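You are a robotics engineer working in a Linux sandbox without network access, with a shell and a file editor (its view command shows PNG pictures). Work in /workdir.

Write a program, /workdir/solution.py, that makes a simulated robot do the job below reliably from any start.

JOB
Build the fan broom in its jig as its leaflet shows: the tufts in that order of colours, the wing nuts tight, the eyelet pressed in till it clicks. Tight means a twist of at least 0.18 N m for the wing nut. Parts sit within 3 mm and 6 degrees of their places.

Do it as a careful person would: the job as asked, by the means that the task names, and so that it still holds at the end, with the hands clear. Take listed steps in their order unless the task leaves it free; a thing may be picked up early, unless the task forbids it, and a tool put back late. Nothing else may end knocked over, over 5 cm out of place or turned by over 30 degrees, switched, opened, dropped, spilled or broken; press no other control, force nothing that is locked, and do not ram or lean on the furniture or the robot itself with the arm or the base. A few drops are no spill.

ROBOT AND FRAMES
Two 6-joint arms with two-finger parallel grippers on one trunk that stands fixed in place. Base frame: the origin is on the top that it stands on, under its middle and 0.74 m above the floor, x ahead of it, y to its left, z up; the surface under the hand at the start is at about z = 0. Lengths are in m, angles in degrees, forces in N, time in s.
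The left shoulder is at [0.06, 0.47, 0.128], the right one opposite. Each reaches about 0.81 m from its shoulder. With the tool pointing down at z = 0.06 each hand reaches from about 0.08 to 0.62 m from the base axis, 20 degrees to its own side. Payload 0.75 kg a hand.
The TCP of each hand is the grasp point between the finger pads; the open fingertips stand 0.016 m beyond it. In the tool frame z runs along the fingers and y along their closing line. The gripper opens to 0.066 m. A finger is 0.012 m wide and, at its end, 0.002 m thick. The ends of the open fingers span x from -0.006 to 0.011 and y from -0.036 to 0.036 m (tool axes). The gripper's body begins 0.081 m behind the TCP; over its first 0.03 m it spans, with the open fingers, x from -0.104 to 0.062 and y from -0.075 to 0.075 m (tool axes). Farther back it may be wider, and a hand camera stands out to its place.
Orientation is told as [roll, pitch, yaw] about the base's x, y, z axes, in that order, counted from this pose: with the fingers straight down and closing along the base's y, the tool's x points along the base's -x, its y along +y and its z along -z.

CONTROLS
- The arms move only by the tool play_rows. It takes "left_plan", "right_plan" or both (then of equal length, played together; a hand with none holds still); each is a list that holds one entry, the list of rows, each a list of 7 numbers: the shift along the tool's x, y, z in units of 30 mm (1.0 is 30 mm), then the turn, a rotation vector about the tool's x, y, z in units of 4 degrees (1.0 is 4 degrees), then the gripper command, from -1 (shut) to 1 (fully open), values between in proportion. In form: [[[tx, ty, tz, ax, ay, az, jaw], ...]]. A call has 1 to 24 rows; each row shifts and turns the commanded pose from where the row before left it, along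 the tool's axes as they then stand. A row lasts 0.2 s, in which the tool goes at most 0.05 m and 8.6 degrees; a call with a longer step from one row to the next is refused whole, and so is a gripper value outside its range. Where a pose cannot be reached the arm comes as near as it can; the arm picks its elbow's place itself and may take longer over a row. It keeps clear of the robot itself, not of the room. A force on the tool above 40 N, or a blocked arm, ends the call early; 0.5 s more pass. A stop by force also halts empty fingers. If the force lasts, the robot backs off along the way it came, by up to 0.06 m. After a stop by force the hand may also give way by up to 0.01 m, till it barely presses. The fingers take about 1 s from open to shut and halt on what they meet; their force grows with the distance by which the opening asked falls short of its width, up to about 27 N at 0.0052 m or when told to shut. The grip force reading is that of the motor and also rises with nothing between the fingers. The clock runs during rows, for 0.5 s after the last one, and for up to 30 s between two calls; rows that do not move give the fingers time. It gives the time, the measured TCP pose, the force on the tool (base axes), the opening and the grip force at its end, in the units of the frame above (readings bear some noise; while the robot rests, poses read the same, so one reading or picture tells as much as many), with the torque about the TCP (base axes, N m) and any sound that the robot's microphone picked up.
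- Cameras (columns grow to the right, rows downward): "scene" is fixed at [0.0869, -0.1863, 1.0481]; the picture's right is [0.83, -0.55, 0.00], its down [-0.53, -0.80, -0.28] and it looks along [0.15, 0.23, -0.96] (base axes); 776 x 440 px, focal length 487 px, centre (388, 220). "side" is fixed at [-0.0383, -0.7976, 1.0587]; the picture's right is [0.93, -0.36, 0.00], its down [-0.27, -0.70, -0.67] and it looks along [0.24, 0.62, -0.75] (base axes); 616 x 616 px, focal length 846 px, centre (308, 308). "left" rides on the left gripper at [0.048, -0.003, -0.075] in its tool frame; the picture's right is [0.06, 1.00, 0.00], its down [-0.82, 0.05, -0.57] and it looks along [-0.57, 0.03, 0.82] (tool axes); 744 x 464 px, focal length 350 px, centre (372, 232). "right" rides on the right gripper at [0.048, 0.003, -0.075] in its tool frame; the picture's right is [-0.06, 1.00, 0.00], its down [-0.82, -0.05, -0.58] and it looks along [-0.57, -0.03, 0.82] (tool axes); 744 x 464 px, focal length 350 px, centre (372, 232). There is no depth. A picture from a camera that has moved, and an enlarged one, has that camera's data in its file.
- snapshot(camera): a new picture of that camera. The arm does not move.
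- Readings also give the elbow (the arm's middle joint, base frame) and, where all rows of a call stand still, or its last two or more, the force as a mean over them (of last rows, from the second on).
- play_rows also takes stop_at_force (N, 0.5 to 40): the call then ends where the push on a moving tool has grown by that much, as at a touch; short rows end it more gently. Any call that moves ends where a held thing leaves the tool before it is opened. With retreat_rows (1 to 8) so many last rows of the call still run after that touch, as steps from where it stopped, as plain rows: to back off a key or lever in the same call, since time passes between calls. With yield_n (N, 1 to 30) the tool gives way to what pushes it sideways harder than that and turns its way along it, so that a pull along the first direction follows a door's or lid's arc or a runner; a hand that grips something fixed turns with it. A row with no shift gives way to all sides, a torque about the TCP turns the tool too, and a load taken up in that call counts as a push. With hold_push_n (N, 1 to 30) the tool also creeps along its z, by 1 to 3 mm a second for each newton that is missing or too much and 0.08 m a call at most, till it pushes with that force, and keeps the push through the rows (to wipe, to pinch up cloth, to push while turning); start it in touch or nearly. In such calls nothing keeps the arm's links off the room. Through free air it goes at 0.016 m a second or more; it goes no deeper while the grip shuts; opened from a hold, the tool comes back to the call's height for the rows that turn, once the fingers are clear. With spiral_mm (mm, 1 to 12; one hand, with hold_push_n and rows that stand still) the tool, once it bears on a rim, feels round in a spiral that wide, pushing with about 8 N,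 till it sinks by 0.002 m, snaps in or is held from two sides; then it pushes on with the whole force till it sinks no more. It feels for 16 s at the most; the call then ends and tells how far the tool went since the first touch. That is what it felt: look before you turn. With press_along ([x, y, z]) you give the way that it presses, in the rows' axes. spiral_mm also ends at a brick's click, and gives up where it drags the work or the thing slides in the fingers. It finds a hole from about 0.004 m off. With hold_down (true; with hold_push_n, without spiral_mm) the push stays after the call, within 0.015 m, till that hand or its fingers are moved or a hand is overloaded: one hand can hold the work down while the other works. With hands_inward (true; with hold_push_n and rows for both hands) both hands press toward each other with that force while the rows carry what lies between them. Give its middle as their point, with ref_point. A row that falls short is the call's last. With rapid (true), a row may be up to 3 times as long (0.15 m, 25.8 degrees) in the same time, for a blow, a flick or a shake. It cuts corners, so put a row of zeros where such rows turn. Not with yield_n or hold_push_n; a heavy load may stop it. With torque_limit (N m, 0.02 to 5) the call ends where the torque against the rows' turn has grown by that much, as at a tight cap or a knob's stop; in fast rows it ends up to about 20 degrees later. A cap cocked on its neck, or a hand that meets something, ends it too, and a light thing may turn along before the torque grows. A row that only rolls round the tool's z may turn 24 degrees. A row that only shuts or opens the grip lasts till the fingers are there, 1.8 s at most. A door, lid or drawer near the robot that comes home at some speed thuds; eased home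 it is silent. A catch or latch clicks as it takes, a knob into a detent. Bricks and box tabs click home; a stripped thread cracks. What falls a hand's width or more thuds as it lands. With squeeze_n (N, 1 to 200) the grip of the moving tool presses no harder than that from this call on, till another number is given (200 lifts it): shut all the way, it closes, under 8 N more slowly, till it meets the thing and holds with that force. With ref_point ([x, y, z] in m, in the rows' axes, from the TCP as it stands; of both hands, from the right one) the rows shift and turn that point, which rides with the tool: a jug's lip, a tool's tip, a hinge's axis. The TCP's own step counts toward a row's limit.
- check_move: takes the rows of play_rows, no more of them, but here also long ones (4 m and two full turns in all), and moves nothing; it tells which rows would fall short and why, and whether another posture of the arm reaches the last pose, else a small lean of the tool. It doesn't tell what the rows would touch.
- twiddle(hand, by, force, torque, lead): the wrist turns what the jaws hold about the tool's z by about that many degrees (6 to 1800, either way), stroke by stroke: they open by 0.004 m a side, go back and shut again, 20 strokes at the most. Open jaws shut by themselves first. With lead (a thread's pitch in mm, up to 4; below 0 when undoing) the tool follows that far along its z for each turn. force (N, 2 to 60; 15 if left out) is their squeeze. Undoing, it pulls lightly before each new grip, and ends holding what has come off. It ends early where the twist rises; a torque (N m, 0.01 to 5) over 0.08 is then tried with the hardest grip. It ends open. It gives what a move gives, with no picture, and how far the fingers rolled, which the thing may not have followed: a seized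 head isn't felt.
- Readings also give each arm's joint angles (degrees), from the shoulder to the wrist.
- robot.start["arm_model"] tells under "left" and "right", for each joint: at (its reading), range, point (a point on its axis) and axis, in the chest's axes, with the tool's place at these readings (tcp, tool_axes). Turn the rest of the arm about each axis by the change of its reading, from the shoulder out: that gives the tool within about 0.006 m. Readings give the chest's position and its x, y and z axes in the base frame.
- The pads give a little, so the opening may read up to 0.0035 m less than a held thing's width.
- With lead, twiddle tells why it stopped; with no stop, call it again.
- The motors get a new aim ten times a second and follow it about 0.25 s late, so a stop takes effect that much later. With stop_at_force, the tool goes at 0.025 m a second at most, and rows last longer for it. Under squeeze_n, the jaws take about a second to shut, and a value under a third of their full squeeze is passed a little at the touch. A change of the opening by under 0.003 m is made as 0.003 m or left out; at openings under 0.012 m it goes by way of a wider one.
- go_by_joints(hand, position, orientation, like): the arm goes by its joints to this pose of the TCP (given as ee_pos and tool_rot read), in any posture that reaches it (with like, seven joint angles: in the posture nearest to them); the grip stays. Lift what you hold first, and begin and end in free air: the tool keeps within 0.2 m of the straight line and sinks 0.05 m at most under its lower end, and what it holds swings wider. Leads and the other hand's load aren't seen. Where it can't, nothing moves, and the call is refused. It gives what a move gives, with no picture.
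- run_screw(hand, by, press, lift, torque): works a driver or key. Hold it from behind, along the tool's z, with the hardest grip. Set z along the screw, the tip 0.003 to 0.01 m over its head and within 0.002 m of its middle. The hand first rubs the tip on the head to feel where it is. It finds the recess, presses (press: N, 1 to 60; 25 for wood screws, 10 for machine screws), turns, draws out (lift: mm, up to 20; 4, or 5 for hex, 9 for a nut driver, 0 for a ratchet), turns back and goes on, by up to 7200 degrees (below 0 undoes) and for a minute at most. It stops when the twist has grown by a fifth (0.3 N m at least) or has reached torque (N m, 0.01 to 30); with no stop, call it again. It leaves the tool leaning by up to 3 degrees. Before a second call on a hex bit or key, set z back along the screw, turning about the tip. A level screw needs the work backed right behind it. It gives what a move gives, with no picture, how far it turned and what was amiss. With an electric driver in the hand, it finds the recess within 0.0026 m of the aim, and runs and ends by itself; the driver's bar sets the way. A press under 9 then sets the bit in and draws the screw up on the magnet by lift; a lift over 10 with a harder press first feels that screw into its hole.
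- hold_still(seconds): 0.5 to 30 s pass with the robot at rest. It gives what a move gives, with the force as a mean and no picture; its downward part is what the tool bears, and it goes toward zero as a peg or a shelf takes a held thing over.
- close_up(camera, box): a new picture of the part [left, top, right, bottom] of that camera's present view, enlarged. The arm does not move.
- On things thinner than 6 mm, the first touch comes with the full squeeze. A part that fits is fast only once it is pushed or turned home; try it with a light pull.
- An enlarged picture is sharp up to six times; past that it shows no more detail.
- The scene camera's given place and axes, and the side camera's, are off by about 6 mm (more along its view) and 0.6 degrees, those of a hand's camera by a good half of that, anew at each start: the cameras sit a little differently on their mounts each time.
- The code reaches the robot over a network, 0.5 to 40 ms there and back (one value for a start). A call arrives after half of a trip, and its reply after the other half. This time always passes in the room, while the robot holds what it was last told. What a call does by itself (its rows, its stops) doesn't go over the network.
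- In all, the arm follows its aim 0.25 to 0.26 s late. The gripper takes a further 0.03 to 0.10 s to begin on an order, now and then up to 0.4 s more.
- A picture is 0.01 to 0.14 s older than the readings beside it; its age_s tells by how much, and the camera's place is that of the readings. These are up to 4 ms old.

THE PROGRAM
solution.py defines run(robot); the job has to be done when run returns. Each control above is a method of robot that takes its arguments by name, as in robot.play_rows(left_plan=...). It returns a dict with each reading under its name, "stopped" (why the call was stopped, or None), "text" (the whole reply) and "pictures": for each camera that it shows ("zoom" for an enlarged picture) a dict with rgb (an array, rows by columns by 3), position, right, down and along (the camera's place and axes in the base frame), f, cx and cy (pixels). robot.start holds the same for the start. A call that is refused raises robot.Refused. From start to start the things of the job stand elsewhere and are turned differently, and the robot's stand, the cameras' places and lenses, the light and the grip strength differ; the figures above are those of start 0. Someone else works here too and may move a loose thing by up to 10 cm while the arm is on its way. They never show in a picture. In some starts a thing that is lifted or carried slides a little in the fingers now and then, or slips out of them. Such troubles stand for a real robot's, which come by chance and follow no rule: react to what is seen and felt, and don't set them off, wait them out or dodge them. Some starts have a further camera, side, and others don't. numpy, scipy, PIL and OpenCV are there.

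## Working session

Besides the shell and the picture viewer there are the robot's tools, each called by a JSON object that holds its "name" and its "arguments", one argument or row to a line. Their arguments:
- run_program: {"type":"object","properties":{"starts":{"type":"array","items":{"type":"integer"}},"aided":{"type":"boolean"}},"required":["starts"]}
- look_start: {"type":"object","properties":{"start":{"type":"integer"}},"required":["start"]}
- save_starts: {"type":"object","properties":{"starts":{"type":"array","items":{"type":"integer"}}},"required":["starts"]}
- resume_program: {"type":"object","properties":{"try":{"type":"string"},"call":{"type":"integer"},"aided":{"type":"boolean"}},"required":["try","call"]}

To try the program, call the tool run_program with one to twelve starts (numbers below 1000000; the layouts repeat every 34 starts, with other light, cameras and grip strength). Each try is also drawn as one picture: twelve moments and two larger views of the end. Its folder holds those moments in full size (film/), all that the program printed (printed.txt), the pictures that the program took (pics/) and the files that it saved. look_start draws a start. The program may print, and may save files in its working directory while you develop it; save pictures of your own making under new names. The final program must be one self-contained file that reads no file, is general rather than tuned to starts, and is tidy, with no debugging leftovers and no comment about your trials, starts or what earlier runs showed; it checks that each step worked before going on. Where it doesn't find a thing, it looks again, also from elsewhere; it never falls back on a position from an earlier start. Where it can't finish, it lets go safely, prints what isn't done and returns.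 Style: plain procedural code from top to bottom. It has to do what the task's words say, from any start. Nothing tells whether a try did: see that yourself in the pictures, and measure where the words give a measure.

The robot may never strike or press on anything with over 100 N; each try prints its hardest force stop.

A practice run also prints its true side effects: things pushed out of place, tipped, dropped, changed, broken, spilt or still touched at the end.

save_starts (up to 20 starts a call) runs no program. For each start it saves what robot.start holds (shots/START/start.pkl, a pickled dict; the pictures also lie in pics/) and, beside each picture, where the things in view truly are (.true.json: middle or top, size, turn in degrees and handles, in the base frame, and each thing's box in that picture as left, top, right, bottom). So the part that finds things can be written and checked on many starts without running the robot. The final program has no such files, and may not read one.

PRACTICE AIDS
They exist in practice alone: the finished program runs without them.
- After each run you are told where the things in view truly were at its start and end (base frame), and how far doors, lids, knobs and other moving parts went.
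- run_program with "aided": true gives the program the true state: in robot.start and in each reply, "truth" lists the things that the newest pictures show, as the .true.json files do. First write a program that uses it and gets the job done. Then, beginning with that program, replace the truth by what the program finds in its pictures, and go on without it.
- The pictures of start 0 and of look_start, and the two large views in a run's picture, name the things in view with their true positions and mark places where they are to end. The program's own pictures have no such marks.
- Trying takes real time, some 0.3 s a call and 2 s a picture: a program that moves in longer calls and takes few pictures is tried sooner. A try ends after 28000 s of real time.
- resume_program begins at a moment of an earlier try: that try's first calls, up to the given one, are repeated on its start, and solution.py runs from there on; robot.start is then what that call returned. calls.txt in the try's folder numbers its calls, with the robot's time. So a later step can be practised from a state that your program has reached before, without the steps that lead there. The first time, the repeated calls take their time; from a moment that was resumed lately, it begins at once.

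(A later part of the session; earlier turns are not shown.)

```bash
cd /workdir && wc -l src/*.py dev/*.py exp/*.py && cat src/a_base.py src/b_models.py
```

```text
    81 src/a_base.py
   108 src/b_models.py
   192 src/c_vision.py
   261 src/d_arm.py
   205 src/e_calib.py
    49 src/f_search.py
   164 src/g_handle.py
    39 dev/ba.py
    15 dev/build.py
    36 dev/exp_base.py
    17 dev/fit1.py
    12 dev/fit2.py
    27 dev/fit3.py
    72 dev/hook.py
    26 dev/kin.py
    39 dev/lib.py
    14 dev/mont.py
   122 dev/track0.py
    17 dev/truth.py
    22 dev/util.py
    30 exp/cal.py
    69 exp/common.py
    28 exp/data.py
    95 exp/e1.py
    82 exp/e2.py
    17 exp/ident.py
    39 exp/m1.py
    50 exp/n1.py
    78 exp/n2.py
    73 exp/n3.py
    88 exp/n4.py
    81 exp/n5.py
    85 exp/z1.py
  2333 total
"""Builds the fan broom in its jig. Lengths are in mm, angles in degrees, poses are 4 x 4 matrices."""
import itertools

import cv2
import numpy as np
from numpy.linalg import inv, norm
from scipy.optimize import least_squares
from scipy.spatial import ConvexHull
from scipy.spatial.transform import Rotation

HANDS = ('left', 'right')
ARM = {hand: {} for hand in HANDS}
ROOM = {}


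class Trouble(Exception):
    """A step that did not work."""


# ---------------------------------------------------------------- geometry

def shift(x=0., y=0., z=0.):
    pose = np.eye(4)
    pose[:3, 3] = x, y, z
    return pose


def turn(axis, angle):
    i, j = {'x': (1, 2), 'y': (2, 0), 'z': (0, 1)}[axis]
    pose = np.eye(4)
    pose[i, i] = pose[j, j] = np.cos(np.radians(angle))
    pose[j, i] = np.sin(np.radians(angle))
    pose[i, j] = -pose[j, i]
    return pose


def twist(vector):
    """The pose for three shifts and a rotation vector."""
    pose = shift(*vector[:3])
    pose[:3, :3] = cv2.Rodrigues(np.radians(np.array(vector[3:], float)))[0]
    return pose


def untwist(pose):
    return np.r_[pose[:3, 3], Rotation.from_matrix(pose[:3, :3]).as_rotvec(degrees=True)]


def apply(pose, points):
    return np.asarray(points, float) @ pose[:3, :3].T + pose[:3, 3]


def flat(x, y, yaw, z=0.):
    return shift(x, y, z) @ turn('z', yaw)


def heading(pose):
    return np.degrees(np.arctan2(pose[1, 0], pose[0, 0]))


def lean(pose):
    return np.degrees(np.arccos(min(1., abs(pose[2, 2]))))


def wrap(angle, period=360.):
    return (angle + period / 2) % period - period / 2


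def apart(first, second):
    return norm(first[:2, 3] - second[:2, 3])


def polar(radius, angle):
    """A point of the fan; the angle counts from its middle line."""
    return radius * np.sin(np.radians(angle)), radius * np.cos(np.radians(angle))


def pointing(yaw, pitch=0., roll=0.):
    """The tool pointing down; a positive pitch leans it away from its camera."""
    return turn('z', yaw) @ turn('y', pitch) @ turn('x', roll) @ turn('y', 180)


# ---------------------------------------------------------------- shapes of the things

TABLE, WOOD, BROWN, RED, YELLOW, GREEN, BLUE, STRAW, STEEL, HUB, UNSURE = range(11)
TINTS = np.array([(0, 0, 0), (.17, .36, 0), (.38, .25, 0), (.72, .06, 0), (.07, .74, 0), (-.34, .6, 0), (-.35, -.47, 0),
                  (.11, .18, 0), (0, -.03, 0), (0, -.03, 0), (0, 0, 0)])
PLATE = [(35, -110), (125, 60), (163.25, 169.05), (64.7, 241.5)]
PLATE += [(-x, y) for x, y in PLATE[::-1]]
STUDS = [polar(112, 47.5), (0, 83), polar(112, -47.5)]
STUD_TOP, FAN_TOP, HANDLE_TOP = 55., 33.7, 30.
EYE_HOLE = (0, -85)
SLOT_PITCH = 12
WING = [(5, 1), (8, 1), (16, 8), (18, 16), (15, 20.15), (8.9, 18.1), (5, 9.1)]


def prism(outline, bottom, top):
    return np.array([(x, y, z) for z in (bottom, top) for x, y in outline], float)


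def circle(radius, middle=(0, 0), corners=16):
    return np.array([polar(radius, angle) for angle in np.arange(corners) * 360 / corners]) + middle


def block(x0, x1, y0, y1, bottom, top):
    return prism([(x0, y0), (x1, y0), (x1, y1), (x0, y1)], bottom, top)


def lathed(profile, middle=(0, 0), corners=16):
    """A round body from (radius, height) pairs."""
    return np.array([(x, y, z) for radius, z in profile for x, y in circle(radius, middle, corners)])


def arc(inner, outer, half, bottom, top, pieces):
    angles = np.linspace(-half, half, pieces + 1)
    return [prism([polar(inner, a), polar(outer, a), polar(outer, b), polar(inner, b)], bottom, top)
            for a, b in zip(angles, angles[1:])]


def ring(inner, outer, bottom, top, chamfer):
    """A ring with chamfered rims, in convex pieces."""
    section = [point for r, s in ((inner, 1), (outer, -1)) for z, t in ((bottom, 1), (top, -1))
               for point in ((r + s * chamfer, z), (r, z + t * chamfer))]
    return [np.array([(*polar(r, angle + side), z) for r, z in section for side in (0, 15)]) for angle in range(0, 360, 15)]


def make_model(solids, spacing):
    """Faces and evenly spaced edge points of a list of convex (corners, material) solids."""
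    planes, points, tangents = [], [], []
    for corners, material in solids:
        hull = ConvexHull(corners)
        planes.append(hull.equations[np.unique(hull.equations.round(3) + 0., axis=0, return_index=True)[1]])
        for face, neighbours in enumerate(hull.neighbors if material != UNSURE else []):
            for k, other in enumerate(neighbours):
                if other > face and hull.equations[face, :3] @ hull.equations[other, :3] < .9999:
                    start, end = corners[np.delete(hull.simplices[face], k)]
                    count = max(1, round(norm(end - start) / spacing))
                    points += [start + (end - start) * (i + .5) / count for i in range(count)]
                    tangents += [(end - start) / norm(end - start)] * count
    return dict(planes=np.vstack(planes).astype(np.float32), firsts=np.cumsum([0] + [len(p) for p in planes[:-1]]),
                materials=np.array([material for _, material in solids]), points=np.array(points),
                tangents=np.array(tangents), corners=np.vstack([corners for corners, _ in solids]))


def slot_wall(slot, side, radius):
    return apply(turn('z', -slot * SLOT_PITCH), [8 * side, np.sqrt(radius ** 2 - 64), 0])[:2]


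def jig_solids():
    stock = arc(73, 95, 54, 12, FAN_TOP, 12) + arc(94, 130, 54, 12, 20, 12)
    stock += [block(-13, 13, -70, 76, 12, HANDLE_TOP), block(-15, 15, -100, -70, 12, HANDLE_TOP)]
    stock += [prism([slot_wall(k, 1, 94), slot_wall(k, 1, 129.7), slot_wall(k + 1, -1, 129.7),
                     slot_wall(k + 1, -1, 94)], 12, 30.6) for k in range(-3, 3)]
    wood = [prism(PLATE, 0, 12), block(-15, 15, -110, -100.5, 12, 23.4)] + arc(200, 215, 43, 12, 22, 10)
    steel = [lathed([(2.95, FAN_TOP), (2.95, STUD_TOP - 1.5), (2, STUD_TOP)], stud, 12) for stud in STUDS]
    for side in (-1, 1):
        stock.append(prism([slot_wall(3 * side, side, 94), slot_wall(3 * side, side, 129.2), polar(130, 45 * side),
                            polar(130, 54 * side), polar(94, 54 * side)], 12, FAN_TOP))
        wood += [block(14 * side, 27 * side, y - 12.5, y + 12.5, 12, 23.4) for y in (22.5, -47.5)]
        steel += [prism(circle(4.3, (70 * side, 20), 12), 12, 13), prism(circle(4.3, (102.5 * side, 89.1), 12), 12, 24)]
    beside = [block(121, 129, -205, -35, 0, 12), block(113, 137, -205, -35, 0, 3), block(20, 60, -195, -155, 0, 22)]
    return [(s, material) for group, material in ((stock, BROWN), (wood, WOOD), (steel, STEEL), (beside, UNSURE)) for s in group]


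def tuft_solids(colour):
    """A tuft along y, from its butt at the origin."""
    along_y = turn('x', -90)
    straw = np.vstack([lathed([(6.5, 75)], corners=8), lathed([(1, 170)], corners=8) * (19, 7, 1)])
    return [(apply(along_y, lathed([(5.5, .7), (6.9, 2), (6.9, 60)])), colour),
            (apply(along_y, lathed([(6, 60), (6.2, 75)])), STRAW), (apply(along_y, straw), UNSURE)]


def clamp_solids():
    holes = [prism(circle(3.75, stud), -.02, 9.02) for stud in STUDS]
    return [(s, RED) for s in arc(73, 129, 54, 0, 9, 24)] + [(s, TABLE) for s in holes]


def washer_solids():
    return [(s, STEEL) for s in ring(3.5, 11, 0, 2.6, .5)]


def nut_solids():
    wing = np.array([(x, y, z) for x, z in WING for y in (-1.75, 1.75)])
    return [(wing, STEEL), (wing * (-1, 1, 1), STEEL)] + [(s, HUB) for s in ring(3.35, 7, 0, 9.1, .5)]


def eyelet_solids():
    shank = [lathed([(5.1, 0), (6.4, 2.1), (6.4, 12)], corners=24)]
    return [(s, STEEL) for s in ring(4, 11.5, 12, 21, .5)] + [(s, HUB) for s in shank]
```

```bash
cd /workdir && cat src/c_vision.py
```

```text
# ---------------------------------------------------------------- pictures and edge fitting

def given_pose(raw):
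    """The camera's pose as the robot tells it."""
    pose = shift(*np.array(raw['position']) * 1000)
    pose[:3, :3] = Rotation.from_matrix(np.array([raw['right'], raw['down'], raw['along']]).T).as_matrix()
    return pose


def picture(raw, pose):
    rgb = np.asarray(raw['rgb'], np.float32)
    tint = tint_of(rgb[::4, ::4]).reshape(-1, 2)
    plain = tint[(np.abs(tint).max(1) < .25) & (rgb[::4, ::4].min(2).ravel() > 60)]
    cast = np.median(plain, 0) if len(plain) > 500 else np.zeros(2)
    rgb = rgb * np.exp([-cast[0], 0, cast[1]]).astype(np.float32)
    return dict(rgb=rgb, f=raw['f'], centre=np.array([raw['cx'], raw['cy']]), pose=pose,
                free=np.ones(rgb.shape[:2], np.uint8))


def tint_of(rgb):
    """Red against green and green against blue, which shade hardly changes."""
    return -np.diff(np.log(rgb + 12), axis=-1)


def project(pic, points, pose=np.eye(4)):
    seen = apply(inv(pic['pose']) @ pose, points)
    return pic['f'] * seen[..., :2] / np.maximum(seen[..., 2:], 1) + pic['centre'], seen[..., 2]


def sample(image, pixels, border=cv2.BORDER_REPLICATE):
    pixels = (pixels - .5).astype(np.float32)
    return cv2.remap(image, pixels[..., 0], pixels[..., 1], cv2.INTER_LINEAR, borderMode=border)


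def in_view(pic, pixels):
    height, width = pic['free'].shape
    inside = (pixels > 3).all(-1) & (pixels < (width - 3, height - 3)).all(-1)
    u, v = np.moveaxis(np.where(inside[..., None], pixels, 0).astype(int), -1, 0)
    return inside & (pic['free'][v, u] > 0)


def top_view(pic, area, height, cell):
    """The level plane at this height over (x0, x1, y0, y1): colours, what is in view, and each cell's place."""
    x, y = np.meshgrid(np.arange(area[0], area[1], cell), np.arange(area[2], area[3], cell))
    places = np.stack([x, y, np.full(x.shape, height)], -1)
    pixels, depth = project(pic, places)
    seen = in_view(pic, pixels) & (depth > 20)
    coarse = cell * pic['f'] / np.median(depth[seen]) if seen.any() else 1
    rgb = cv2.GaussianBlur(pic['rgb'], (0, 0), .4 * coarse) if coarse > 1.3 else pic['rgb']
    return sample(rgb, np.clip(pixels, -9, 9999)), seen, places


def first_hit(model, pic, pose, pixels):
    """Material, depth and surface normal of the model at these pixels."""
    camera = inv(pose) @ pic['pose']
    rays = np.c_[(pixels - pic['centre']) / pic['f'], np.ones(len(pixels))] @ camera[:3, :3].T
    gap = -(model['planes'][:, :3] @ camera[:3, 3] + model['planes'][:, 3]).astype(np.float32)
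    slope = rays.astype(np.float32) @ model['planes'][:, :3].T
    depth = gap / np.where(slope == 0, 1e-9, slope)
    enter = np.maximum.reduceat(np.where(slope < 0, depth, -np.inf), model['firsts'], axis=1)
    leave = np.minimum.reduceat(np.where(slope >= 0, depth, np.inf), model['firsts'], axis=1)
    enter = np.where((enter < leave) & (enter > 0), enter, np.inf)
    nearest = enter.min(1)
    material = np.where(np.isfinite(nearest), model['materials'][enter.argmin(1)], TABLE)
    face = model['planes'][(depth == nearest[:, None]).argmax(1), :3]
    return material, nearest, face * np.isin(material, (STEEL, HUB))[:, None]


def differ(first, second, crease):
    """Whether two hits lie on other materials, or on either side of a crease in metal."""
    return (first[0] != second[0]) | (norm(first[2] - second[2], axis=1) > crease)


def outline(model, pic, pose):
    """The model's visible edge points, with their normals and steps of tint."""
    pixels, depth = project(pic, model['points'], pose)
    along = project(pic, model['points'] + .1 * model['tangents'], pose)[0] - pixels
    length = norm(along, axis=1)
    keep = np.flatnonzero((depth > 20) & in_view(pic, pixels) & (length * depth > .035 * pic['f']))
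    normals = along[keep, ::-1] * (1, -1) / length[keep, None]
    if not len(keep):
        return np.zeros((0, 3)), normals, normals
    crease = .7 if pic['f'] > 7 * depth[keep].mean() else .95
    before, after = (first_hit(model, pic, pose, pixels[keep] + normals * s) for s in (-.05, .05))
    good = differ(before, after, crease) & (before[0] != UNSURE) & (after[0] != UNSURE)
    good &= np.abs(np.minimum(before[1], after[1]) - depth[keep]) < 1.2
    for near, s in ((before, -2.5), (after, 2.5)):
        if good.any():
            beside = first_hit(model, pic, pose, (pixels[keep] + normals * s)[good])
            good[good] = ~differ([a[good] for a in near], beside, crease)
    return model['points'][keep[good]], normals[good], (TINTS[after[0]] - TINTS[before[0]])[good]


def find_edges(pic, pixels, normals, steps, reach):
    """How far along each normal the picture has its edge, and whether it has one."""
    offsets = np.arange(-reach - 4, reach + 4.1, .5)
    line = pixels[:, None] + normals[:, None] * offsets[:, None]
    across = (normals[:, ::-1] * (1, -1))[:, None]
    profile = np.mean([sample(pic['rgb'], line + across * s) for s in (-1.5, -.5, .5, 1.5)], 0)
    slope = np.pad(norm(profile[:, 2:] - profile[:, :-2], axis=2), ((0, 0), (1, 1)))
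    size = norm(steps, axis=1)
    colours = np.dstack([tint_of(profile), np.log(profile[..., 1] + 12)])
    summed = np.cumsum((colours * (steps / np.maximum(size, .01)[:, None] ** 2)[:, None]).sum(2), 1)
    j = np.arange(8, len(offsets) - 8)
    tinted = np.minimum((summed[:, j + 6] - summed[:, j + 1] - summed[:, j - 2] + summed[:, j - 7]) / 5, 1)
    plain = slope[:, j] / (slope[:, j] + 12)
    strength = np.where((size > .1)[:, None], tinted, plain)
    best = (strength * np.exp(-.5 * (offsets[j] / (.9 * reach)) ** 2)).argmax(1)
    rows = np.arange(len(best))[:, None]
    found = strength[rows[:, 0], best] > .3
    peak = j[best] - 3 + slope[rows, j[best, None] + np.arange(-3, 4)].argmax(1)
    weights = slope[rows, peak[:, None] + np.arange(-2, 3)] ** 2
    return offsets[peak] + .5 * weights @ np.arange(-2, 3) / (weights.sum(1) + 1e-6), found


def fit_model(model, pics, guess, doubt, reaches, frame=None, edges=outline):
    """Move the model onto the pictures' edges, held to the guess by its doubt along and about the frame's axes.

    Gives the pose, the share of the outline that fits, the number of fitting points and the spread left.
    """
    frame = guess if frame is None else frame
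    move, doubt, rest = np.zeros(6), np.array(doubt, float), inv(frame) @ guess
    for reach in reaches:
        pose, marks, expected = frame @ twist(move) @ rest, [], 0
        for pic in pics:
            points, normals, steps = edges(model, pic, pose)
            expected += len(points)
            if len(points):
                pixels = project(pic, points, pose)[0]
                offsets, found = find_edges(pic, pixels, normals, steps, reach)
                marks.append((pic, points[found], normals[found], (pixels + normals * offsets[:, None])[found]))

        def misfit(vector):
            return np.concatenate([((project(pic, points, frame @ twist(vector) @ rest)[0] - aims) * normals).sum(1)
                                   for pic, points, normals, aims in marks])

        if sum(len(mark[1]) for mark in marks) < 8:
            return guess, 0., 0, doubt
        for k in range(6):
            error = misfit(move)
            slopes = np.array([(misfit(move + e * 1e-3) - error) * 1e3 for e in np.eye(6)]).T
            scale = max(.5, reach / 2 * .6 ** k)
            weights = 1 / (1 + (error / scale) ** 2) / (2 * scale) ** 2
            stiffness = slopes.T @ (slopes * weights[:, None]) + np.diag(doubt ** -2)
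            move = move - np.linalg.solve(stiffness, slopes.T @ (weights * error) + move / doubt ** 2)
    fitting = int((np.abs(misfit(move)) < 1.).sum())
    return frame @ twist(move) @ rest, fitting / expected, fitting, np.sqrt(np.diag(inv(stiffness)))


def best_matches(layers, stencil, yaws):
    """For each cell, the best correlation of the layers with the stencil of each yaw, and that yaw."""
    best, best_yaw = np.full(layers[0].shape, -np.inf, np.float32), np.zeros(layers[0].shape)
    for yaw in yaws:
        score = sum(cv2.filter2D(np.float32(layer), -1, np.float32(kernel), borderType=cv2.BORDER_CONSTANT)
                    for layer, kernel in zip(layers, stencil(yaw)))
        best_yaw[score > best] = yaw
        best = np.maximum(best, score)
    return best, best_yaw


def paint(solids, pose, radius, cell):
    """The footprint of convex solids in a square of cells about the origin."""
    half = int(radius / cell)
    image = np.zeros((2 * half + 1, 2 * half + 1), np.uint8)
    for corners in solids:
        cells = (apply(pose, corners)[:, :2] / cell + half) * 16
        cv2.fillConvexPoly(image, cv2.convexHull(cells.round().astype(np.int32)), 1, shift=4)
    return image.astype(np.float32)


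def likeness(rgb, material, width=.11):
    return np.exp(-.5 * (norm(tint_of(rgb) - TINTS[material, :2], axis=-1) / width) ** 2)


def spot_jig(pic, area, yaws):
    """The jig's rough pose from its two wood colours, and how much of it matches."""
    rgb, seen, places = top_view(pic, area, 20, 4)
    wood, brown = likeness(rgb, WOOD) * seen, likeness(rgb, BROWN) * seen
    stock = [corners for corners, material in jig_solids() if material == BROWN]
    plate = [prism(PLATE, 0, 1)]

    def stencil(yaw):
        pose = turn('z', yaw) @ shift(0, -80)
        inner, whole = paint(stock, pose, 230, 4), paint(plate, pose, 230, 4)
        around = cv2.dilate(whole, np.ones((13, 13))) - whole
        return (whole - 3 * inner - around) / whole.sum(), (3 * inner - .5 * whole - .5 * around) / whole.sum()

    score, yaw = best_matches((wood, brown), stencil, yaws)
    cell = np.unravel_index(score.argmax(), score.shape)
    return flat(*places[cell][:2], yaw[cell]) @ shift(0, -80), score[cell]
```

```bash
cd /workdir && cat src/d_arm.py
```

```text
# ---------------------------------------------------------------- the arms

SIGN = {'left': -1, 'right': 1}
JOINT_LOW = np.array([-170, -95, 30, -150, 12, -172])
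JOINT_HIGH = np.array([170, 66, 160, 150, 121, 172])
SAG = np.array([0, -1., -.55, 0, 0, 0])
FRICTION = np.array([.12, .7, .35, .15, .2, .25])
FINE = np.array([.025, .03, .08, .1, .1, .3])
FULL_OPEN = 66.
TIP = np.array([3.7, 0, 15.2])
BODY = np.array([(0, y, -100, 22) for y in (-55, -28, 0, 28, 55)] + [(0, 0, z, 35) for z in (-130, -165, -200)]
                + [(50, 0, -78, 14), (30, 0, -88, 12), (-80, 0, -108, 27), (-50, 0, -120, 18)])
FINGER_TIP = block(-1.26, 8.75, -.1, 1.58, 15.22, 15.22)[:4]
FINGER_NECK = block(-14, 15.7, 3.46, 17.34, -20, -20)[:4]
FINGER_ROOT = block(-23, 20, 5, 33, -62, -27)
FINGER = np.vstack([FINGER_TIP + (FINGER_NECK - FINGER_TIP) * share for share in (0, .12, .25, .45, .7, 1)] + [FINGER_ROOT])
FINGER = np.vstack([FINGER, (FINGER[::2] + FINGER[1::2]) / 2])


def shoulder(hand):
    return np.array([60., -470. * SIGN[hand], 128.])


def links(hand, q):
    """Poses of the elbow, the wrist and the tool at these joint angles."""
    s = SIGN[hand]
    elbow = shift(*shoulder(hand)) @ turn('z', s * q[0]) @ turn('y', q[1]) @ shift(60, 0, 300)
    wrist = elbow @ turn('y', q[2]) @ shift(z=300)
    return elbow, wrist, wrist @ turn('z', s * q[3]) @ turn('y', q[4]) @ turn('z', s * q[5]) @ shift(z=199.7)


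def forward(hand, q):
    return links(hand, q)[2]


def inverse(hand, pose):
    s, wrist = SIGN[hand], apply(pose, [0, 0, -199.7]) - shoulder(hand)
    reach, upper = norm(wrist), np.hypot(60, 300)
    bearing, drop = np.degrees([np.arctan2(wrist[1], wrist[0]), np.arccos(wrist[2] / reach)])
    at_shoulder, at_wrist = (np.degrees(np.arccos(np.clip((a * a + reach * reach - b * b) / (2 * a * reach), -1, 1)))
                             for a, b in ((upper, 300), (300, upper)))
    q1 = drop - at_shoulder - np.degrees(np.arctan2(60, 300))
    rest = (turn('z', bearing) @ turn('y', drop + at_wrist)).T @ pose
    return np.array([s * bearing, q1, drop + at_wrist - q1, s * np.degrees(np.arctan2(rest[1, 2], rest[0, 2])),
                     np.degrees(np.arccos(np.clip(rest[2, 2], -1, 1))), s * np.degrees(np.arctan2(rest[2, 1], -rest[2, 0]))])


def tool(hand):
    """Where the tool truly is."""
    return forward(hand, ARM[hand]['q'] + ARM[hand]['offsets'])


def joints_for(hand, pose):
    """The joint readings at which the tool truly has this pose, or None if it is out of reach."""
    true = inverse(hand, pose)
    q = true - ARM[hand]['offsets']
    return q if min(true[2], q[2]) > JOINT_LOW[2] and (q > JOINT_LOW).all() and (q < JOINT_HIGH).all() else None


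def read_pose(reply, hand):
    pose = shift(*np.array(reply[hand + '_ee_pos']) * 1000)
    pose[:3, :3] = Rotation.from_euler('xyz', reply[hand + '_tool_rot'], degrees=True).as_matrix()
    return pose @ turn('y', 180)


def call(control, **arguments):
    """One call of the robot; its readings are noted."""
    robot = ROOM['robot']
    try:
        reply = getattr(robot, control)(**arguments)
    except robot.Refused as refusal:
        raise Trouble(f'{control} was refused: {refusal}')
    for hand in HANDS:
        if hand + '_ee_pos' in reply:
            ARM[hand].update(q=inverse(hand, read_pose(reply, hand)), width=reply[hand + '_gripper_width'] * 1000,
                             joints=reply[hand + '_joint angles'])
    return reply


def play(hand, poses, pace=45., **options):
    """Send the arm through these commanded poses; gives the last reply."""
    arm, rows = ARM[hand], []
    for pose in poses:
        step = untwist(inv(arm['sent']) @ pose)
        count = int(max(1, np.ceil(norm(step[:3]) / pace), np.ceil(norm(step[3:]) / 8.4)))
        for k in range(count):
            along = apply(twist([0, 0, 0, *(-step[3:] * k / count)]), step[:3])
            rows.append([*map(float, along / count / 30), *map(float, step[3:] / count / 4), arm['jaw'] / 33 - 1])
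        arm['sent'] = pose
    for first in range(0, len(rows), 24):
        reply = call('play_rows', **{hand + '_plan': [rows[first:first + 24]]}, **options)
        if reply['stopped']:
            resync(hand)
            break
    return reply


def resync(hand):
    """Tell the arm its commanded pose outright, so that rows count from a known one."""
    pose = forward(hand, ARM[hand]['q'] + SAG)
    angles = Rotation.from_matrix((pose @ turn('y', 180))[:3, :3]).as_euler('xyz', degrees=True)
    call('go_by_joints', hand=hand, position=(pose[:3, 3] / 1000).tolist(), orientation=angles.tolist(),
         like=list(ARM[hand]['joints']))
    ARM[hand]['sent'] = pose


def glide(hand, path, pace=45., urge=1., **options):
    """Run through joint angles, leading each joint by its sag and its friction."""
    poses, last = [], ARM[hand]['q']
    for q in path:
        poses.append(forward(hand, q + SAG + urge * FRICTION * np.clip((q - last) / FINE, -1, 1)))
        last = q
    return play(hand, poses, pace, **options)


def between(hand, start, end, pace=45.):
    """Joint angles from start to end, about a row apart."""
    poses = [forward(hand, start + (end - start) * share) for share in np.linspace(0, 1, 7)]
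    steps = np.array([untwist(inv(a) @ b) for a, b in zip(poses, poses[1:])])
    count = int(6 * max(norm(steps[:, :3], axis=1).max() / pace, norm(steps[:, 3:], axis=1).max() / 8.4) * 1.1) + 1
    return [start + (end - start) * (k + 1) / count for k in range(count)]


def straight(hand, start, goal, pace):
    """Joint angles along the straight way between two true poses, or None if some are out of reach."""
    step = untwist(inv(start) @ goal)
    count = int(max(norm(step[:3]) / pace, norm(step[3:]) / 7)) + 1
    path = [joints_for(hand, start @ twist(step * (k + 1) / count)) for k in range(count)]
    return None if any(q is None for q in path) else path


def slide(hand, goal, pace=20., **options):
    path = straight(hand, tool(hand), goal, pace)
    if path is None:
        raise Trouble('a pose is out of reach')
    return glide(hand, path, **options)


def settle(hand, goal, tolerance, tries=8):
    """Nudge the joints till the fingertips are at the goal."""
    aim, urge = joints_for(hand, goal), np.ones(6)
    for _ in range(tries if aim is not None else 0):
        miss = apply(tool(hand), TIP) - apply(goal, TIP)
        if norm(miss[:2]) < tolerance and abs(miss[2]) < tolerance + .3:
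            return True
        before = ARM[hand]['q']
        glide(hand, [aim], urge=urge)
        stuck = np.abs(ARM[hand]['q'] - before) < .3 * np.abs(aim - before) - FINE / 2
        urge = np.where(stuck, np.minimum(urge + .3, 2.2), 1)
    return False


def jaws(hand, width, **options):
    ARM[hand]['jaw'] = float(width)
    return play(hand, [ARM[hand]['sent']], **options)


def faces(corners):
    return np.unique(ConvexHull(corners).equations.round(4), axis=0)


def distance(solids, points):
    """About how far each point is from the nearest of some convex solids, given by their faces."""
    planes, firsts = np.vstack(solids), np.cumsum([0] + [len(solid) for solid in solids[:-1]])
    return np.maximum.reduceat(points @ planes[:, :3].T + planes[:, 3], firsts, axis=1).min(1)


def finger_points(width):
    side = np.c_[FINGER + (0, width / 2, 0), np.zeros(len(FINGER))]
    return np.vstack([side, side * (1, -1, 1, 1)])


def clearance(hand, q, solids, points):
    """The least room between the solids and the arm with these (x, y, z, radius) points on its tool."""
    elbow, wrist, pose = links(hand, q + ARM[hand]['offsets'])
    forearm = np.linspace(elbow[:3, 3], wrist[:3, 3], 6)
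    spine = np.vstack([forearm, apply(elbow, [(-60, 0, 0)])])
    return (distance(solids, np.vstack([apply(pose, points[:, :3]), spine])) - np.r_[points[:, 3], [30] * 6, 45]).min()


def bulk(hand):
    """The gripper and what it holds, as points on the tool."""
    return np.vstack([BODY, finger_points(max(ARM[hand]['jaw'], ARM[hand]['width'])), ARM[hand]['load']])


def raised(hand, pose):
    """Joint angles straight up from the pose, and inward where the reach ends, till all is above the work."""
    points, path = bulk(hand), []
    inward = np.r_[shoulder(hand)[:2] - pose[:2, 3], 0] / norm(shoulder(hand)[:2] - pose[:2, 3])
    while (distance(ROOM['low'], apply(pose, points[:, :3])) - points[:, 3]).min() < 22 and len(path) < 12:
        for way in (0, 6, 12, 20):
            higher = shift(*(inward * way + (0, 0, 15))) @ pose
            if joints_for(hand, higher) is not None:
                path.append(joints_for(hand, higher))
                break
        else:
            break
        pose = higher
    return path


def tucked(hand, q):
    """The arm drawn in at the same bearing and wrist roll."""
    return np.array([q[0], -18., 104., 0., 94., q[5]])


def travel(hand, goal, pace=45.):
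    """Go up, over and down to a true pose, by the first route that keeps clear of the room."""
    start, end = ARM[hand]['q'], joints_for(hand, goal)
    if end is None:
        raise Trouble('a pose is out of reach')
    up, down = [start] + raised(hand, tool(hand)), raised(hand, goal)[::-1] + [end]
    other = HANDS[hand == 'left']
    solids = ROOM['tall'] + ROOM['low'] + [faces(arm_hull(other))]
    routes = []
    for via in ([], [tucked(hand, up[-1])], [tucked(hand, down[0])], [tucked(hand, up[-1]), tucked(hand, down[0])]):
        stops = [up[-1]] + via + [down[0]]
        route = [q for a, b in zip(stops, stops[1:]) for q in between(hand, a, b, pace)]
        room = [clearance(hand, q, solids, bulk(hand)) for q in [up[-1]] + route]
        routes.append((min(room) - min(room[0], room[-1], 18), route))
        if routes[-1][0] > -3:
            break
    reply = glide(hand, up[1:] + max(routes, key=lambda r: r[0])[1] + down[1:])
    if reply['stopped']:
        raise Trouble(f'the {hand} arm was stopped: {reply["stopped"]}')
    if min(q[2] for q in up + down) < 48:
        resync(hand)


def arm_hull(hand):
    elbow, wrist, pose = links(hand, ARM[hand]['q'])
    spine = np.vstack([shoulder(hand), elbow[:3, 3], wrist[:3, 3], apply(pose, bulk(hand)[:, :3])])
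    return (spine[:, None] + 30 * np.vstack([np.eye(3), -np.eye(3)])).reshape(-1, 3)


def park(hand):
    """Draw the arm in at its own side of the table."""
    rest = tucked(hand, np.array([0., 0, 0, 0, 0, 0]))
    if np.abs(ARM[hand]['q'] - rest).max() > 8:
        travel(hand, forward(hand, rest + ARM[hand]['offsets']))


def lay_out_room():
    """The fixed things as convex solids: the tall ones, and what lies low on the table."""
    jig, leaflet = ROOM['jig'], ROOM['jig'] @ ROOM['leaflet']
    mast = [lathed([(50, 0), (50, 45)]), lathed([(34, 0), (34, 95)]),
            np.vstack([lathed([(20, 90)]), lathed([(30, 700)], (-100, 0))])]
    bases = [lathed([(r, 0), (r, z)], shoulder(hand)[:2], 8) for hand in HANDS for r, z in ((108, 15), (70, 150))]
    stand = [(x, y, z) for y in (-212, 212) for x, z in ((-2, 0), (-2, 8), (150, 270), (195, 0))]
    walls = [block(-500, 1500, 635, 900, -10, 900), apply(leaflet, block(200, 400, -1000, 1000, -10, 900))]
    ROOM['tall'] = [faces(solid) for solid in mast + bases + walls + [apply(leaflet, stand)]]
    ROOM['fittings'] = [faces(apply(jig, corners)) for corners, _ in jig_solids()]
    ROOM['low'] = [faces(block(-900, 1500, -1500, 1500, -100, 25)), faces(apply(jig, prism(PLATE, 0, 42))),
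                   faces(apply(jig, block(-108, 108, 45, 130, 0, 66)))]


def take_turn(hand):
    """Only one arm is out over the table at a time."""
    park(HANDS[hand == 'left'])
```

```bash
cd /workdir && cat src/e_calib.py src/f_search.py
```

```text
# ---------------------------------------------------------------- cameras and calibration

JIG_MIDDLE = shift(0, 83, 33)
SHEET = shift(z=5) @ turn('y', 30)
SHEET_CORNERS = np.array([(0, -210, 0), (0, 210, 0), (0, 210, 297), (0, -210, 297)], float)


def hide(pic, pose, corners, margin=0):
    """Leave out the part of the picture that this convex body covers."""
    pixels, depth = project(pic, corners, pose)
    if depth.min() > 3:
        hull = cv2.convexHull(np.clip(pixels, -3e4, 3e4).astype(np.int32))
        cv2.fillConvexPoly(pic['free'], hull, 0)
        cv2.polylines(pic['free'], [hull], True, 0, 2 * margin + 1)


def hide_fingers(pic, pose, width):
    for side in (1, -1):
        for corners in (np.vstack([FINGER_TIP, FINGER_NECK, FINGER_ROOT[4:] * (.7, .7, 1)]), FINGER_ROOT,
                        block(-25, 22, 5, 75, -80, -55)):
            hide(pic, pose, (corners + (0, width / 2, 0)) * (1, side, 1), 4)


def prepare(camera, raw):
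    """A picture with the best known pose of its camera."""
    if camera not in HANDS:
        return picture(raw, ROOM.get(camera, np.eye(4)) @ given_pose(raw))
    arm = ARM[camera]
    pic = picture(raw, tool(camera) @ arm['mount'])
    pic.update(hand=camera, q=arm['q'], tool=tool(camera))
    hide_fingers(pic, pic['tool'], arm['width'])
    return pic


def prepare_lens(raw):
    return dict(f=raw['f'], centre=np.array([raw['cx'], raw['cy']]), free=np.ones(np.shape(raw['rgb'])[:2], np.uint8))


def lens_at(hand, pose):
    """The hand's camera with the tool at this pose, without a picture."""
    return dict(ARM[hand]['lens'], pose=pose @ ARM[hand]['mount'])


def take(camera, box=None):
    reply = call('snapshot', camera=camera) if box is None else call('close_up', camera=camera, box=box)
    return prepare(camera, next(iter(reply['pictures'].values())))


def take_close(hand, points, margin):
    """An enlarged picture of these points and the margin around them."""
    lens = lens_at(hand, tool(hand))
    pixels, depth = project(lens, points)
    size = np.array(lens['free'].shape[::-1], float)
    share = np.clip(((np.ptp(pixels, axis=0) + 2 * margin * lens['f'] / max(depth.min(), 20)) / size).max(), .25, 1)
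    corner = np.clip((pixels.min(0) + pixels.max(0) - size * share) / 2, 0, size * (1 - share))
    return take(hand, np.r_[corner, corner + size * share].round().astype(int).tolist() if share < .9 else None)


def line_edges(model, pic, pose):
    """Like outline, for a model that is only a list of lines, with the same step of colour across each."""
    pixels = project(pic, model['points'], pose)[0]
    along = project(pic, model['points'] + .1 * model['tangents'], pose)[0] - pixels
    keep = in_view(pic, pixels)
    normals = along[:, ::-1] * (1, -1) / (norm(along, axis=1)[:, None] + 1e-9)
    return model['points'][keep], normals[keep], np.tile(model['step'], (keep.sum(), 1))


def line_model(lines, count, step):
    shares = np.linspace(.1, .9, count)[:, None]
    return dict(points=np.vstack([a + (b - a) * shares for a, b in lines]), step=step,
                tangents=np.vstack([np.tile((b - a) / norm(b - a), (count, 1)) for a, b in lines]))


def find_mount(hand):
    """Where the camera sits, from the outline of the open fingers."""
    lines = []
    for side in (1, -1):
        tip, neck = ((corners + (0, ARM[hand]['width'] / 2, 0)) * (1, side, 1) for corners in (FINGER_TIP, FINGER_NECK))
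        lines += [line[::side] for line in ((neck[2], tip[2]), (tip[1], tip[0]), (tip[0], neck[0]))]
    pic = take(hand)
    pic['free'][:] = 1
    pose, share = fit_model(line_model(lines, 16, (0, 0, -.6)), [pic], pic['tool'], (4, 4, 5, .4, .4, .4),
                            (40, 25, 12, 6, 3), edges=line_edges)[:2]
    if share > .75:
        ARM[hand]['mount'] = inv(pose) @ pic['pose']
    return share > .75


def calibrate():
    """Fit the joints' offsets and the jig's place to all views of the jig."""
    def misfit(x):
        ROOM['jig'], ARM['left']['offsets'], ARM['right']['offsets'] = flat(*x[:3]), x[3:9], x[9:]
        rows = [(x - ROOM['first fit']) / (15, 15, 2, *[2, .7, .7, 2, 2, 2] * 2)]
        for hand, q, seen, spread in ROOM['views']:
            camera = forward(hand, q + ARM[hand]['offsets']) @ ARM[hand]['mount']
            rows.append(untwist(inv(ROOM['jig'] @ JIG_MIDDLE) @ camera @ seen @ JIG_MIDDLE) / spread)
        return np.concatenate(rows)

    ROOM['fit'] = least_squares(misfit, ROOM['fit'], loss='soft_l1', f_scale=2., max_nfev=12).x
    misfit(ROOM['fit'])
    lay_out_room()


def bearing(hand, point):
    return np.degrees(np.arctan2(point[1] - shoulder(hand)[1], point[0] - shoulder(hand)[0]))


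def is_free(hand, pose, room=15):
    q = joints_for(hand, pose)
    return q is not None and clearance(hand, q, ROOM['tall'] + ROOM['low'], bulk(hand)) > room


def view_pose(hand, point, range_, yaws, pitches, row=150):
    """The first free pose of the tool from which its camera has the point in that row and at that range."""
    ray = np.array([0, (row - 232) / 350, 1])
    ahead = apply(ARM[hand]['mount'], ray / norm(ray) * range_)
    poses = (shift(*point) @ pointing(yaw, pitch) @ shift(*-ahead) for pitch in pitches for yaw in yaws)
    return next((pose for pose in poses if is_free(hand, pose)), None)


def find_jig(pic):
    """The jig's pose in a picture of the whole table, or None."""
    guess, score = spot_jig(pic, (0, 800, -500, 500), range(-180, 180, 6))
    pic['free'] &= cv2.erode((pic['rgb'].max(2) > 60).astype(np.uint8), np.ones((3, 3)))
    reaches = (25, 18, 12, 7, 4, 3) if 'hand' in pic else (8, 5, 3, 2)
    doubt = (15, 15, 15, 4, 4, 5) if 'hand' in pic else (15, 15, 10, 1, 1, 5)
    pose, share, count, _ = fit_model(ROOM['model'], [pic], guess, doubt, reaches)
    return pose if score > .15 and share > .5 and count > 100 else None


def find_leaflet(pics):
    """Where the leaflet stands beside the jig: its white sheet is brighter than all around it."""
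    rim = line_model(list(zip(SHEET_CORNERS, np.roll(SHEET_CORNERS, -1, 0))), 20, (0, 0, .25))
    inward = np.cross((1, 0, 0), rim['tangents']) * 5
    poses = np.array([flat(x, y, yaw) for x in range(150, 240, 4) for y in range(-80, 280, 6) for yaw in range(-8, 9, 2)])
    score = np.zeros(len(poses))
    for pic in pics:
        light, sides = np.log(cv2.blur(pic['rgb'].min(2), (3, 3)) + 12), []
        for points in (rim['points'] + inward, rim['points'] - inward):
            moved = np.einsum('nij,kj->nki', poses, np.c_[apply(SHEET, points), np.ones(len(points))])[..., :3]
            pixels, depth = project(pic, moved, ROOM['jig'])
            sides.append(np.where(in_view(pic, pixels) & (depth > 20), sample(light, np.clip(pixels, -9, 9999)), np.nan))
        score += np.nansum(np.clip(sides[0] - sides[1], -.1, .25) * (sides[0] > np.median(light) - .3), 1)
    return poses[score.argmax()] if score.max() > 4 else None


def look_at_jig(hand, range_, turned, pitches):
    middle = apply(ROOM['jig'], [0, 70, 30])
    pose = view_pose(hand, middle, range_, bearing(hand, middle) + turned * np.array([1, .8, 1.3, .5, 1.6]), pitches)
    if pose is None:
        return None
    travel(hand, pose)
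    pic = take(hand)
    if any(view[0] == hand for view in ROOM['views']):
        seen, share, _, spread = fit_model(ROOM['model'], [pic], ROOM['jig'], (15, 15, 15, 4, 4, 4), (25, 14, 7, 4, 3))
    else:
        seen, share, spread = find_jig(dict(pic, free=pic['free'].copy())), 1., np.zeros(6)
    if seen is not None and share > .6:
        ROOM['views'].append((hand, pic['q'], inv(pic['pose']) @ seen, np.hypot(3 * spread, [.5] * 3 + [.12] * 3)))
        calibrate()
    return pic


def set_up(robot):
    """Find the jig and the leaflet, and learn how far the arms and their cameras are off."""
    ROOM.update(robot=robot, views=[], model=make_model(jig_solids(), 3), jig=flat(360, -90, 0), leaflet=shift(150, 95))
    lay_out_room()
    for hand in HANDS:
        pose = read_pose(robot.start, hand)
        mount = inv(pose) @ given_pose(robot.start['pictures'][hand])
        ARM[hand].update({'q': inverse(hand, pose), 'sent': pose, 'offsets': np.zeros(6), 'mount': mount,
                          'joints': robot.start[hand + '_joint angles'], 'jaw': FULL_OPEN, 'width': FULL_OPEN,
                          'load': np.zeros((0, 4)), 'part': None,
                          'lens': prepare_lens(robot.start['pictures'][hand])})
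    for hand in HANDS:
        resync(hand)
        park(hand)
        for angle in (0, 40, -40, 80):
            if angle:
                slide(hand, tool(hand) @ turn('z', angle))
            if find_mount(hand):
                break
        else:
            raise Trouble(f'the {hand} fingers were not recognised')
    ROOM['fixed'] = [camera for camera in robot.start['pictures'] if camera not in HANDS]
    pics = {camera: take(camera) for camera in ROOM['fixed']}
    seen = {camera: find_jig(pic) for camera, pic in pics.items()}
    seen = {camera: pose for camera, pose in seen.items() if pose is not None}
    for pose in list(seen.values())[:1]:
        ROOM['jig'] = flat(*pose[:2, 3], heading(pose))
    ROOM['fit'] = ROOM['first fit'] = np.r_[ROOM['jig'][:2, 3], heading(ROOM['jig']), np.zeros(12)]
    pics = [dict(pics[camera], pose=ROOM['jig'] @ inv(pose) @ pics[camera]['pose']) for camera, pose in seen.items()]
    leaflet = find_leaflet(pics)
    ROOM['leaflet'] = ROOM['leaflet'] if leaflet is None else leaflet
    lay_out_room()
    for hand in HANDS:
        for view in ((300, 0, (5, -5, -15)), (200, 80, (0, 15, 30)), (200, -80, (0, 15, 30)), (190, 0, (15, 0, -10))):
            look_at_jig(hand, *view)
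        if sum(view[0] == hand for view in ROOM['views']) < 2:
            raise Trouble(f'the {hand} camera did not find the jig')
        park(hand)
    for camera, pose in seen.items():
        ROOM[camera] = ROOM['jig'] @ inv(pose)


# ---------------------------------------------------------------- looking for the parts

def table_cells():
    """Points of the table top where a part can lie."""
    x, y = np.meshgrid(np.arange(-50, 760, 20.), np.arange(-570, 620, 20.))
    cells = np.c_[x.ravel(), y.ravel(), np.full(x.size, 7.)]
    reached = np.min([norm(cells[:, :2] - shoulder(hand)[:2], axis=1) for hand in HANDS], 0) < 700
    return cells[reached & (distance(ROOM['tall'] + ROOM['low'][1:], cells) > 5)]


def covered(hand, pose, cells):
    """Which cells the camera has well in view from this pose of the tool."""
    pic = dict(pose=pose @ ARM[hand]['mount'], f=350., centre=np.array([372., 232.]), free=ARM[hand]['window'])
    pixels, depth = project(pic, cells)
    camera = pic['pose'][:3, 3]
    good = in_view(pic, pixels) & (depth > 20) & (norm(cells[:, :2] - camera[:2], axis=1) < .85 * camera[2])
    for share in (.1, .25, .5):
        good[good] = distance(ROOM['tall'], cells[good] + (camera - cells[good]) * share) > 0
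    return good


def sweep(cells, height):
    """Pictures from above, one by one, till these cells have all been in view."""
    views = []
    for hand in HANDS:
        blank = dict(pose=ARM[hand]['mount'], f=350., centre=np.array([372., 232.]), free=np.ones((464, 744), np.uint8))
        hide_fingers(blank, np.eye(4), FULL_OPEN)
        ARM[hand]['window'] = cv2.erode(blank['free'], np.ones((29, 29)), borderValue=0)
        for angle, radius, turned, pitch in itertools.product(range(-20, 125, 18), (240, 340, 440, 520), (0, 90, -90), (0, 22)):
            angle *= SIGN[hand]
            pose = flat(*shoulder(hand)[:2], angle, height) @ shift(radius) @ pointing(turned, pitch)
            if not len(ARM[hand]['load']) and is_free(hand, pose, 25):
                views.append((hand, pose, covered(hand, pose, cells)))
    left, chosen = np.ones(len(cells), bool), []
    while views:
        hand, pose, seen = max(views, key=lambda view: (view[2] & left).sum())
        if (seen & left).sum() < 4:
            break
        left &= ~seen
        chosen.append((hand, pose))
    for hand in HANDS:
        poses = [pose for who, pose in chosen if who == hand]
        while poses:
            poses.sort(key=lambda pose: -norm(joints_for(hand, pose) - ARM[hand]['q']))
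            take_turn(hand)
            travel(hand, poses.pop())
            yield take(hand)
```

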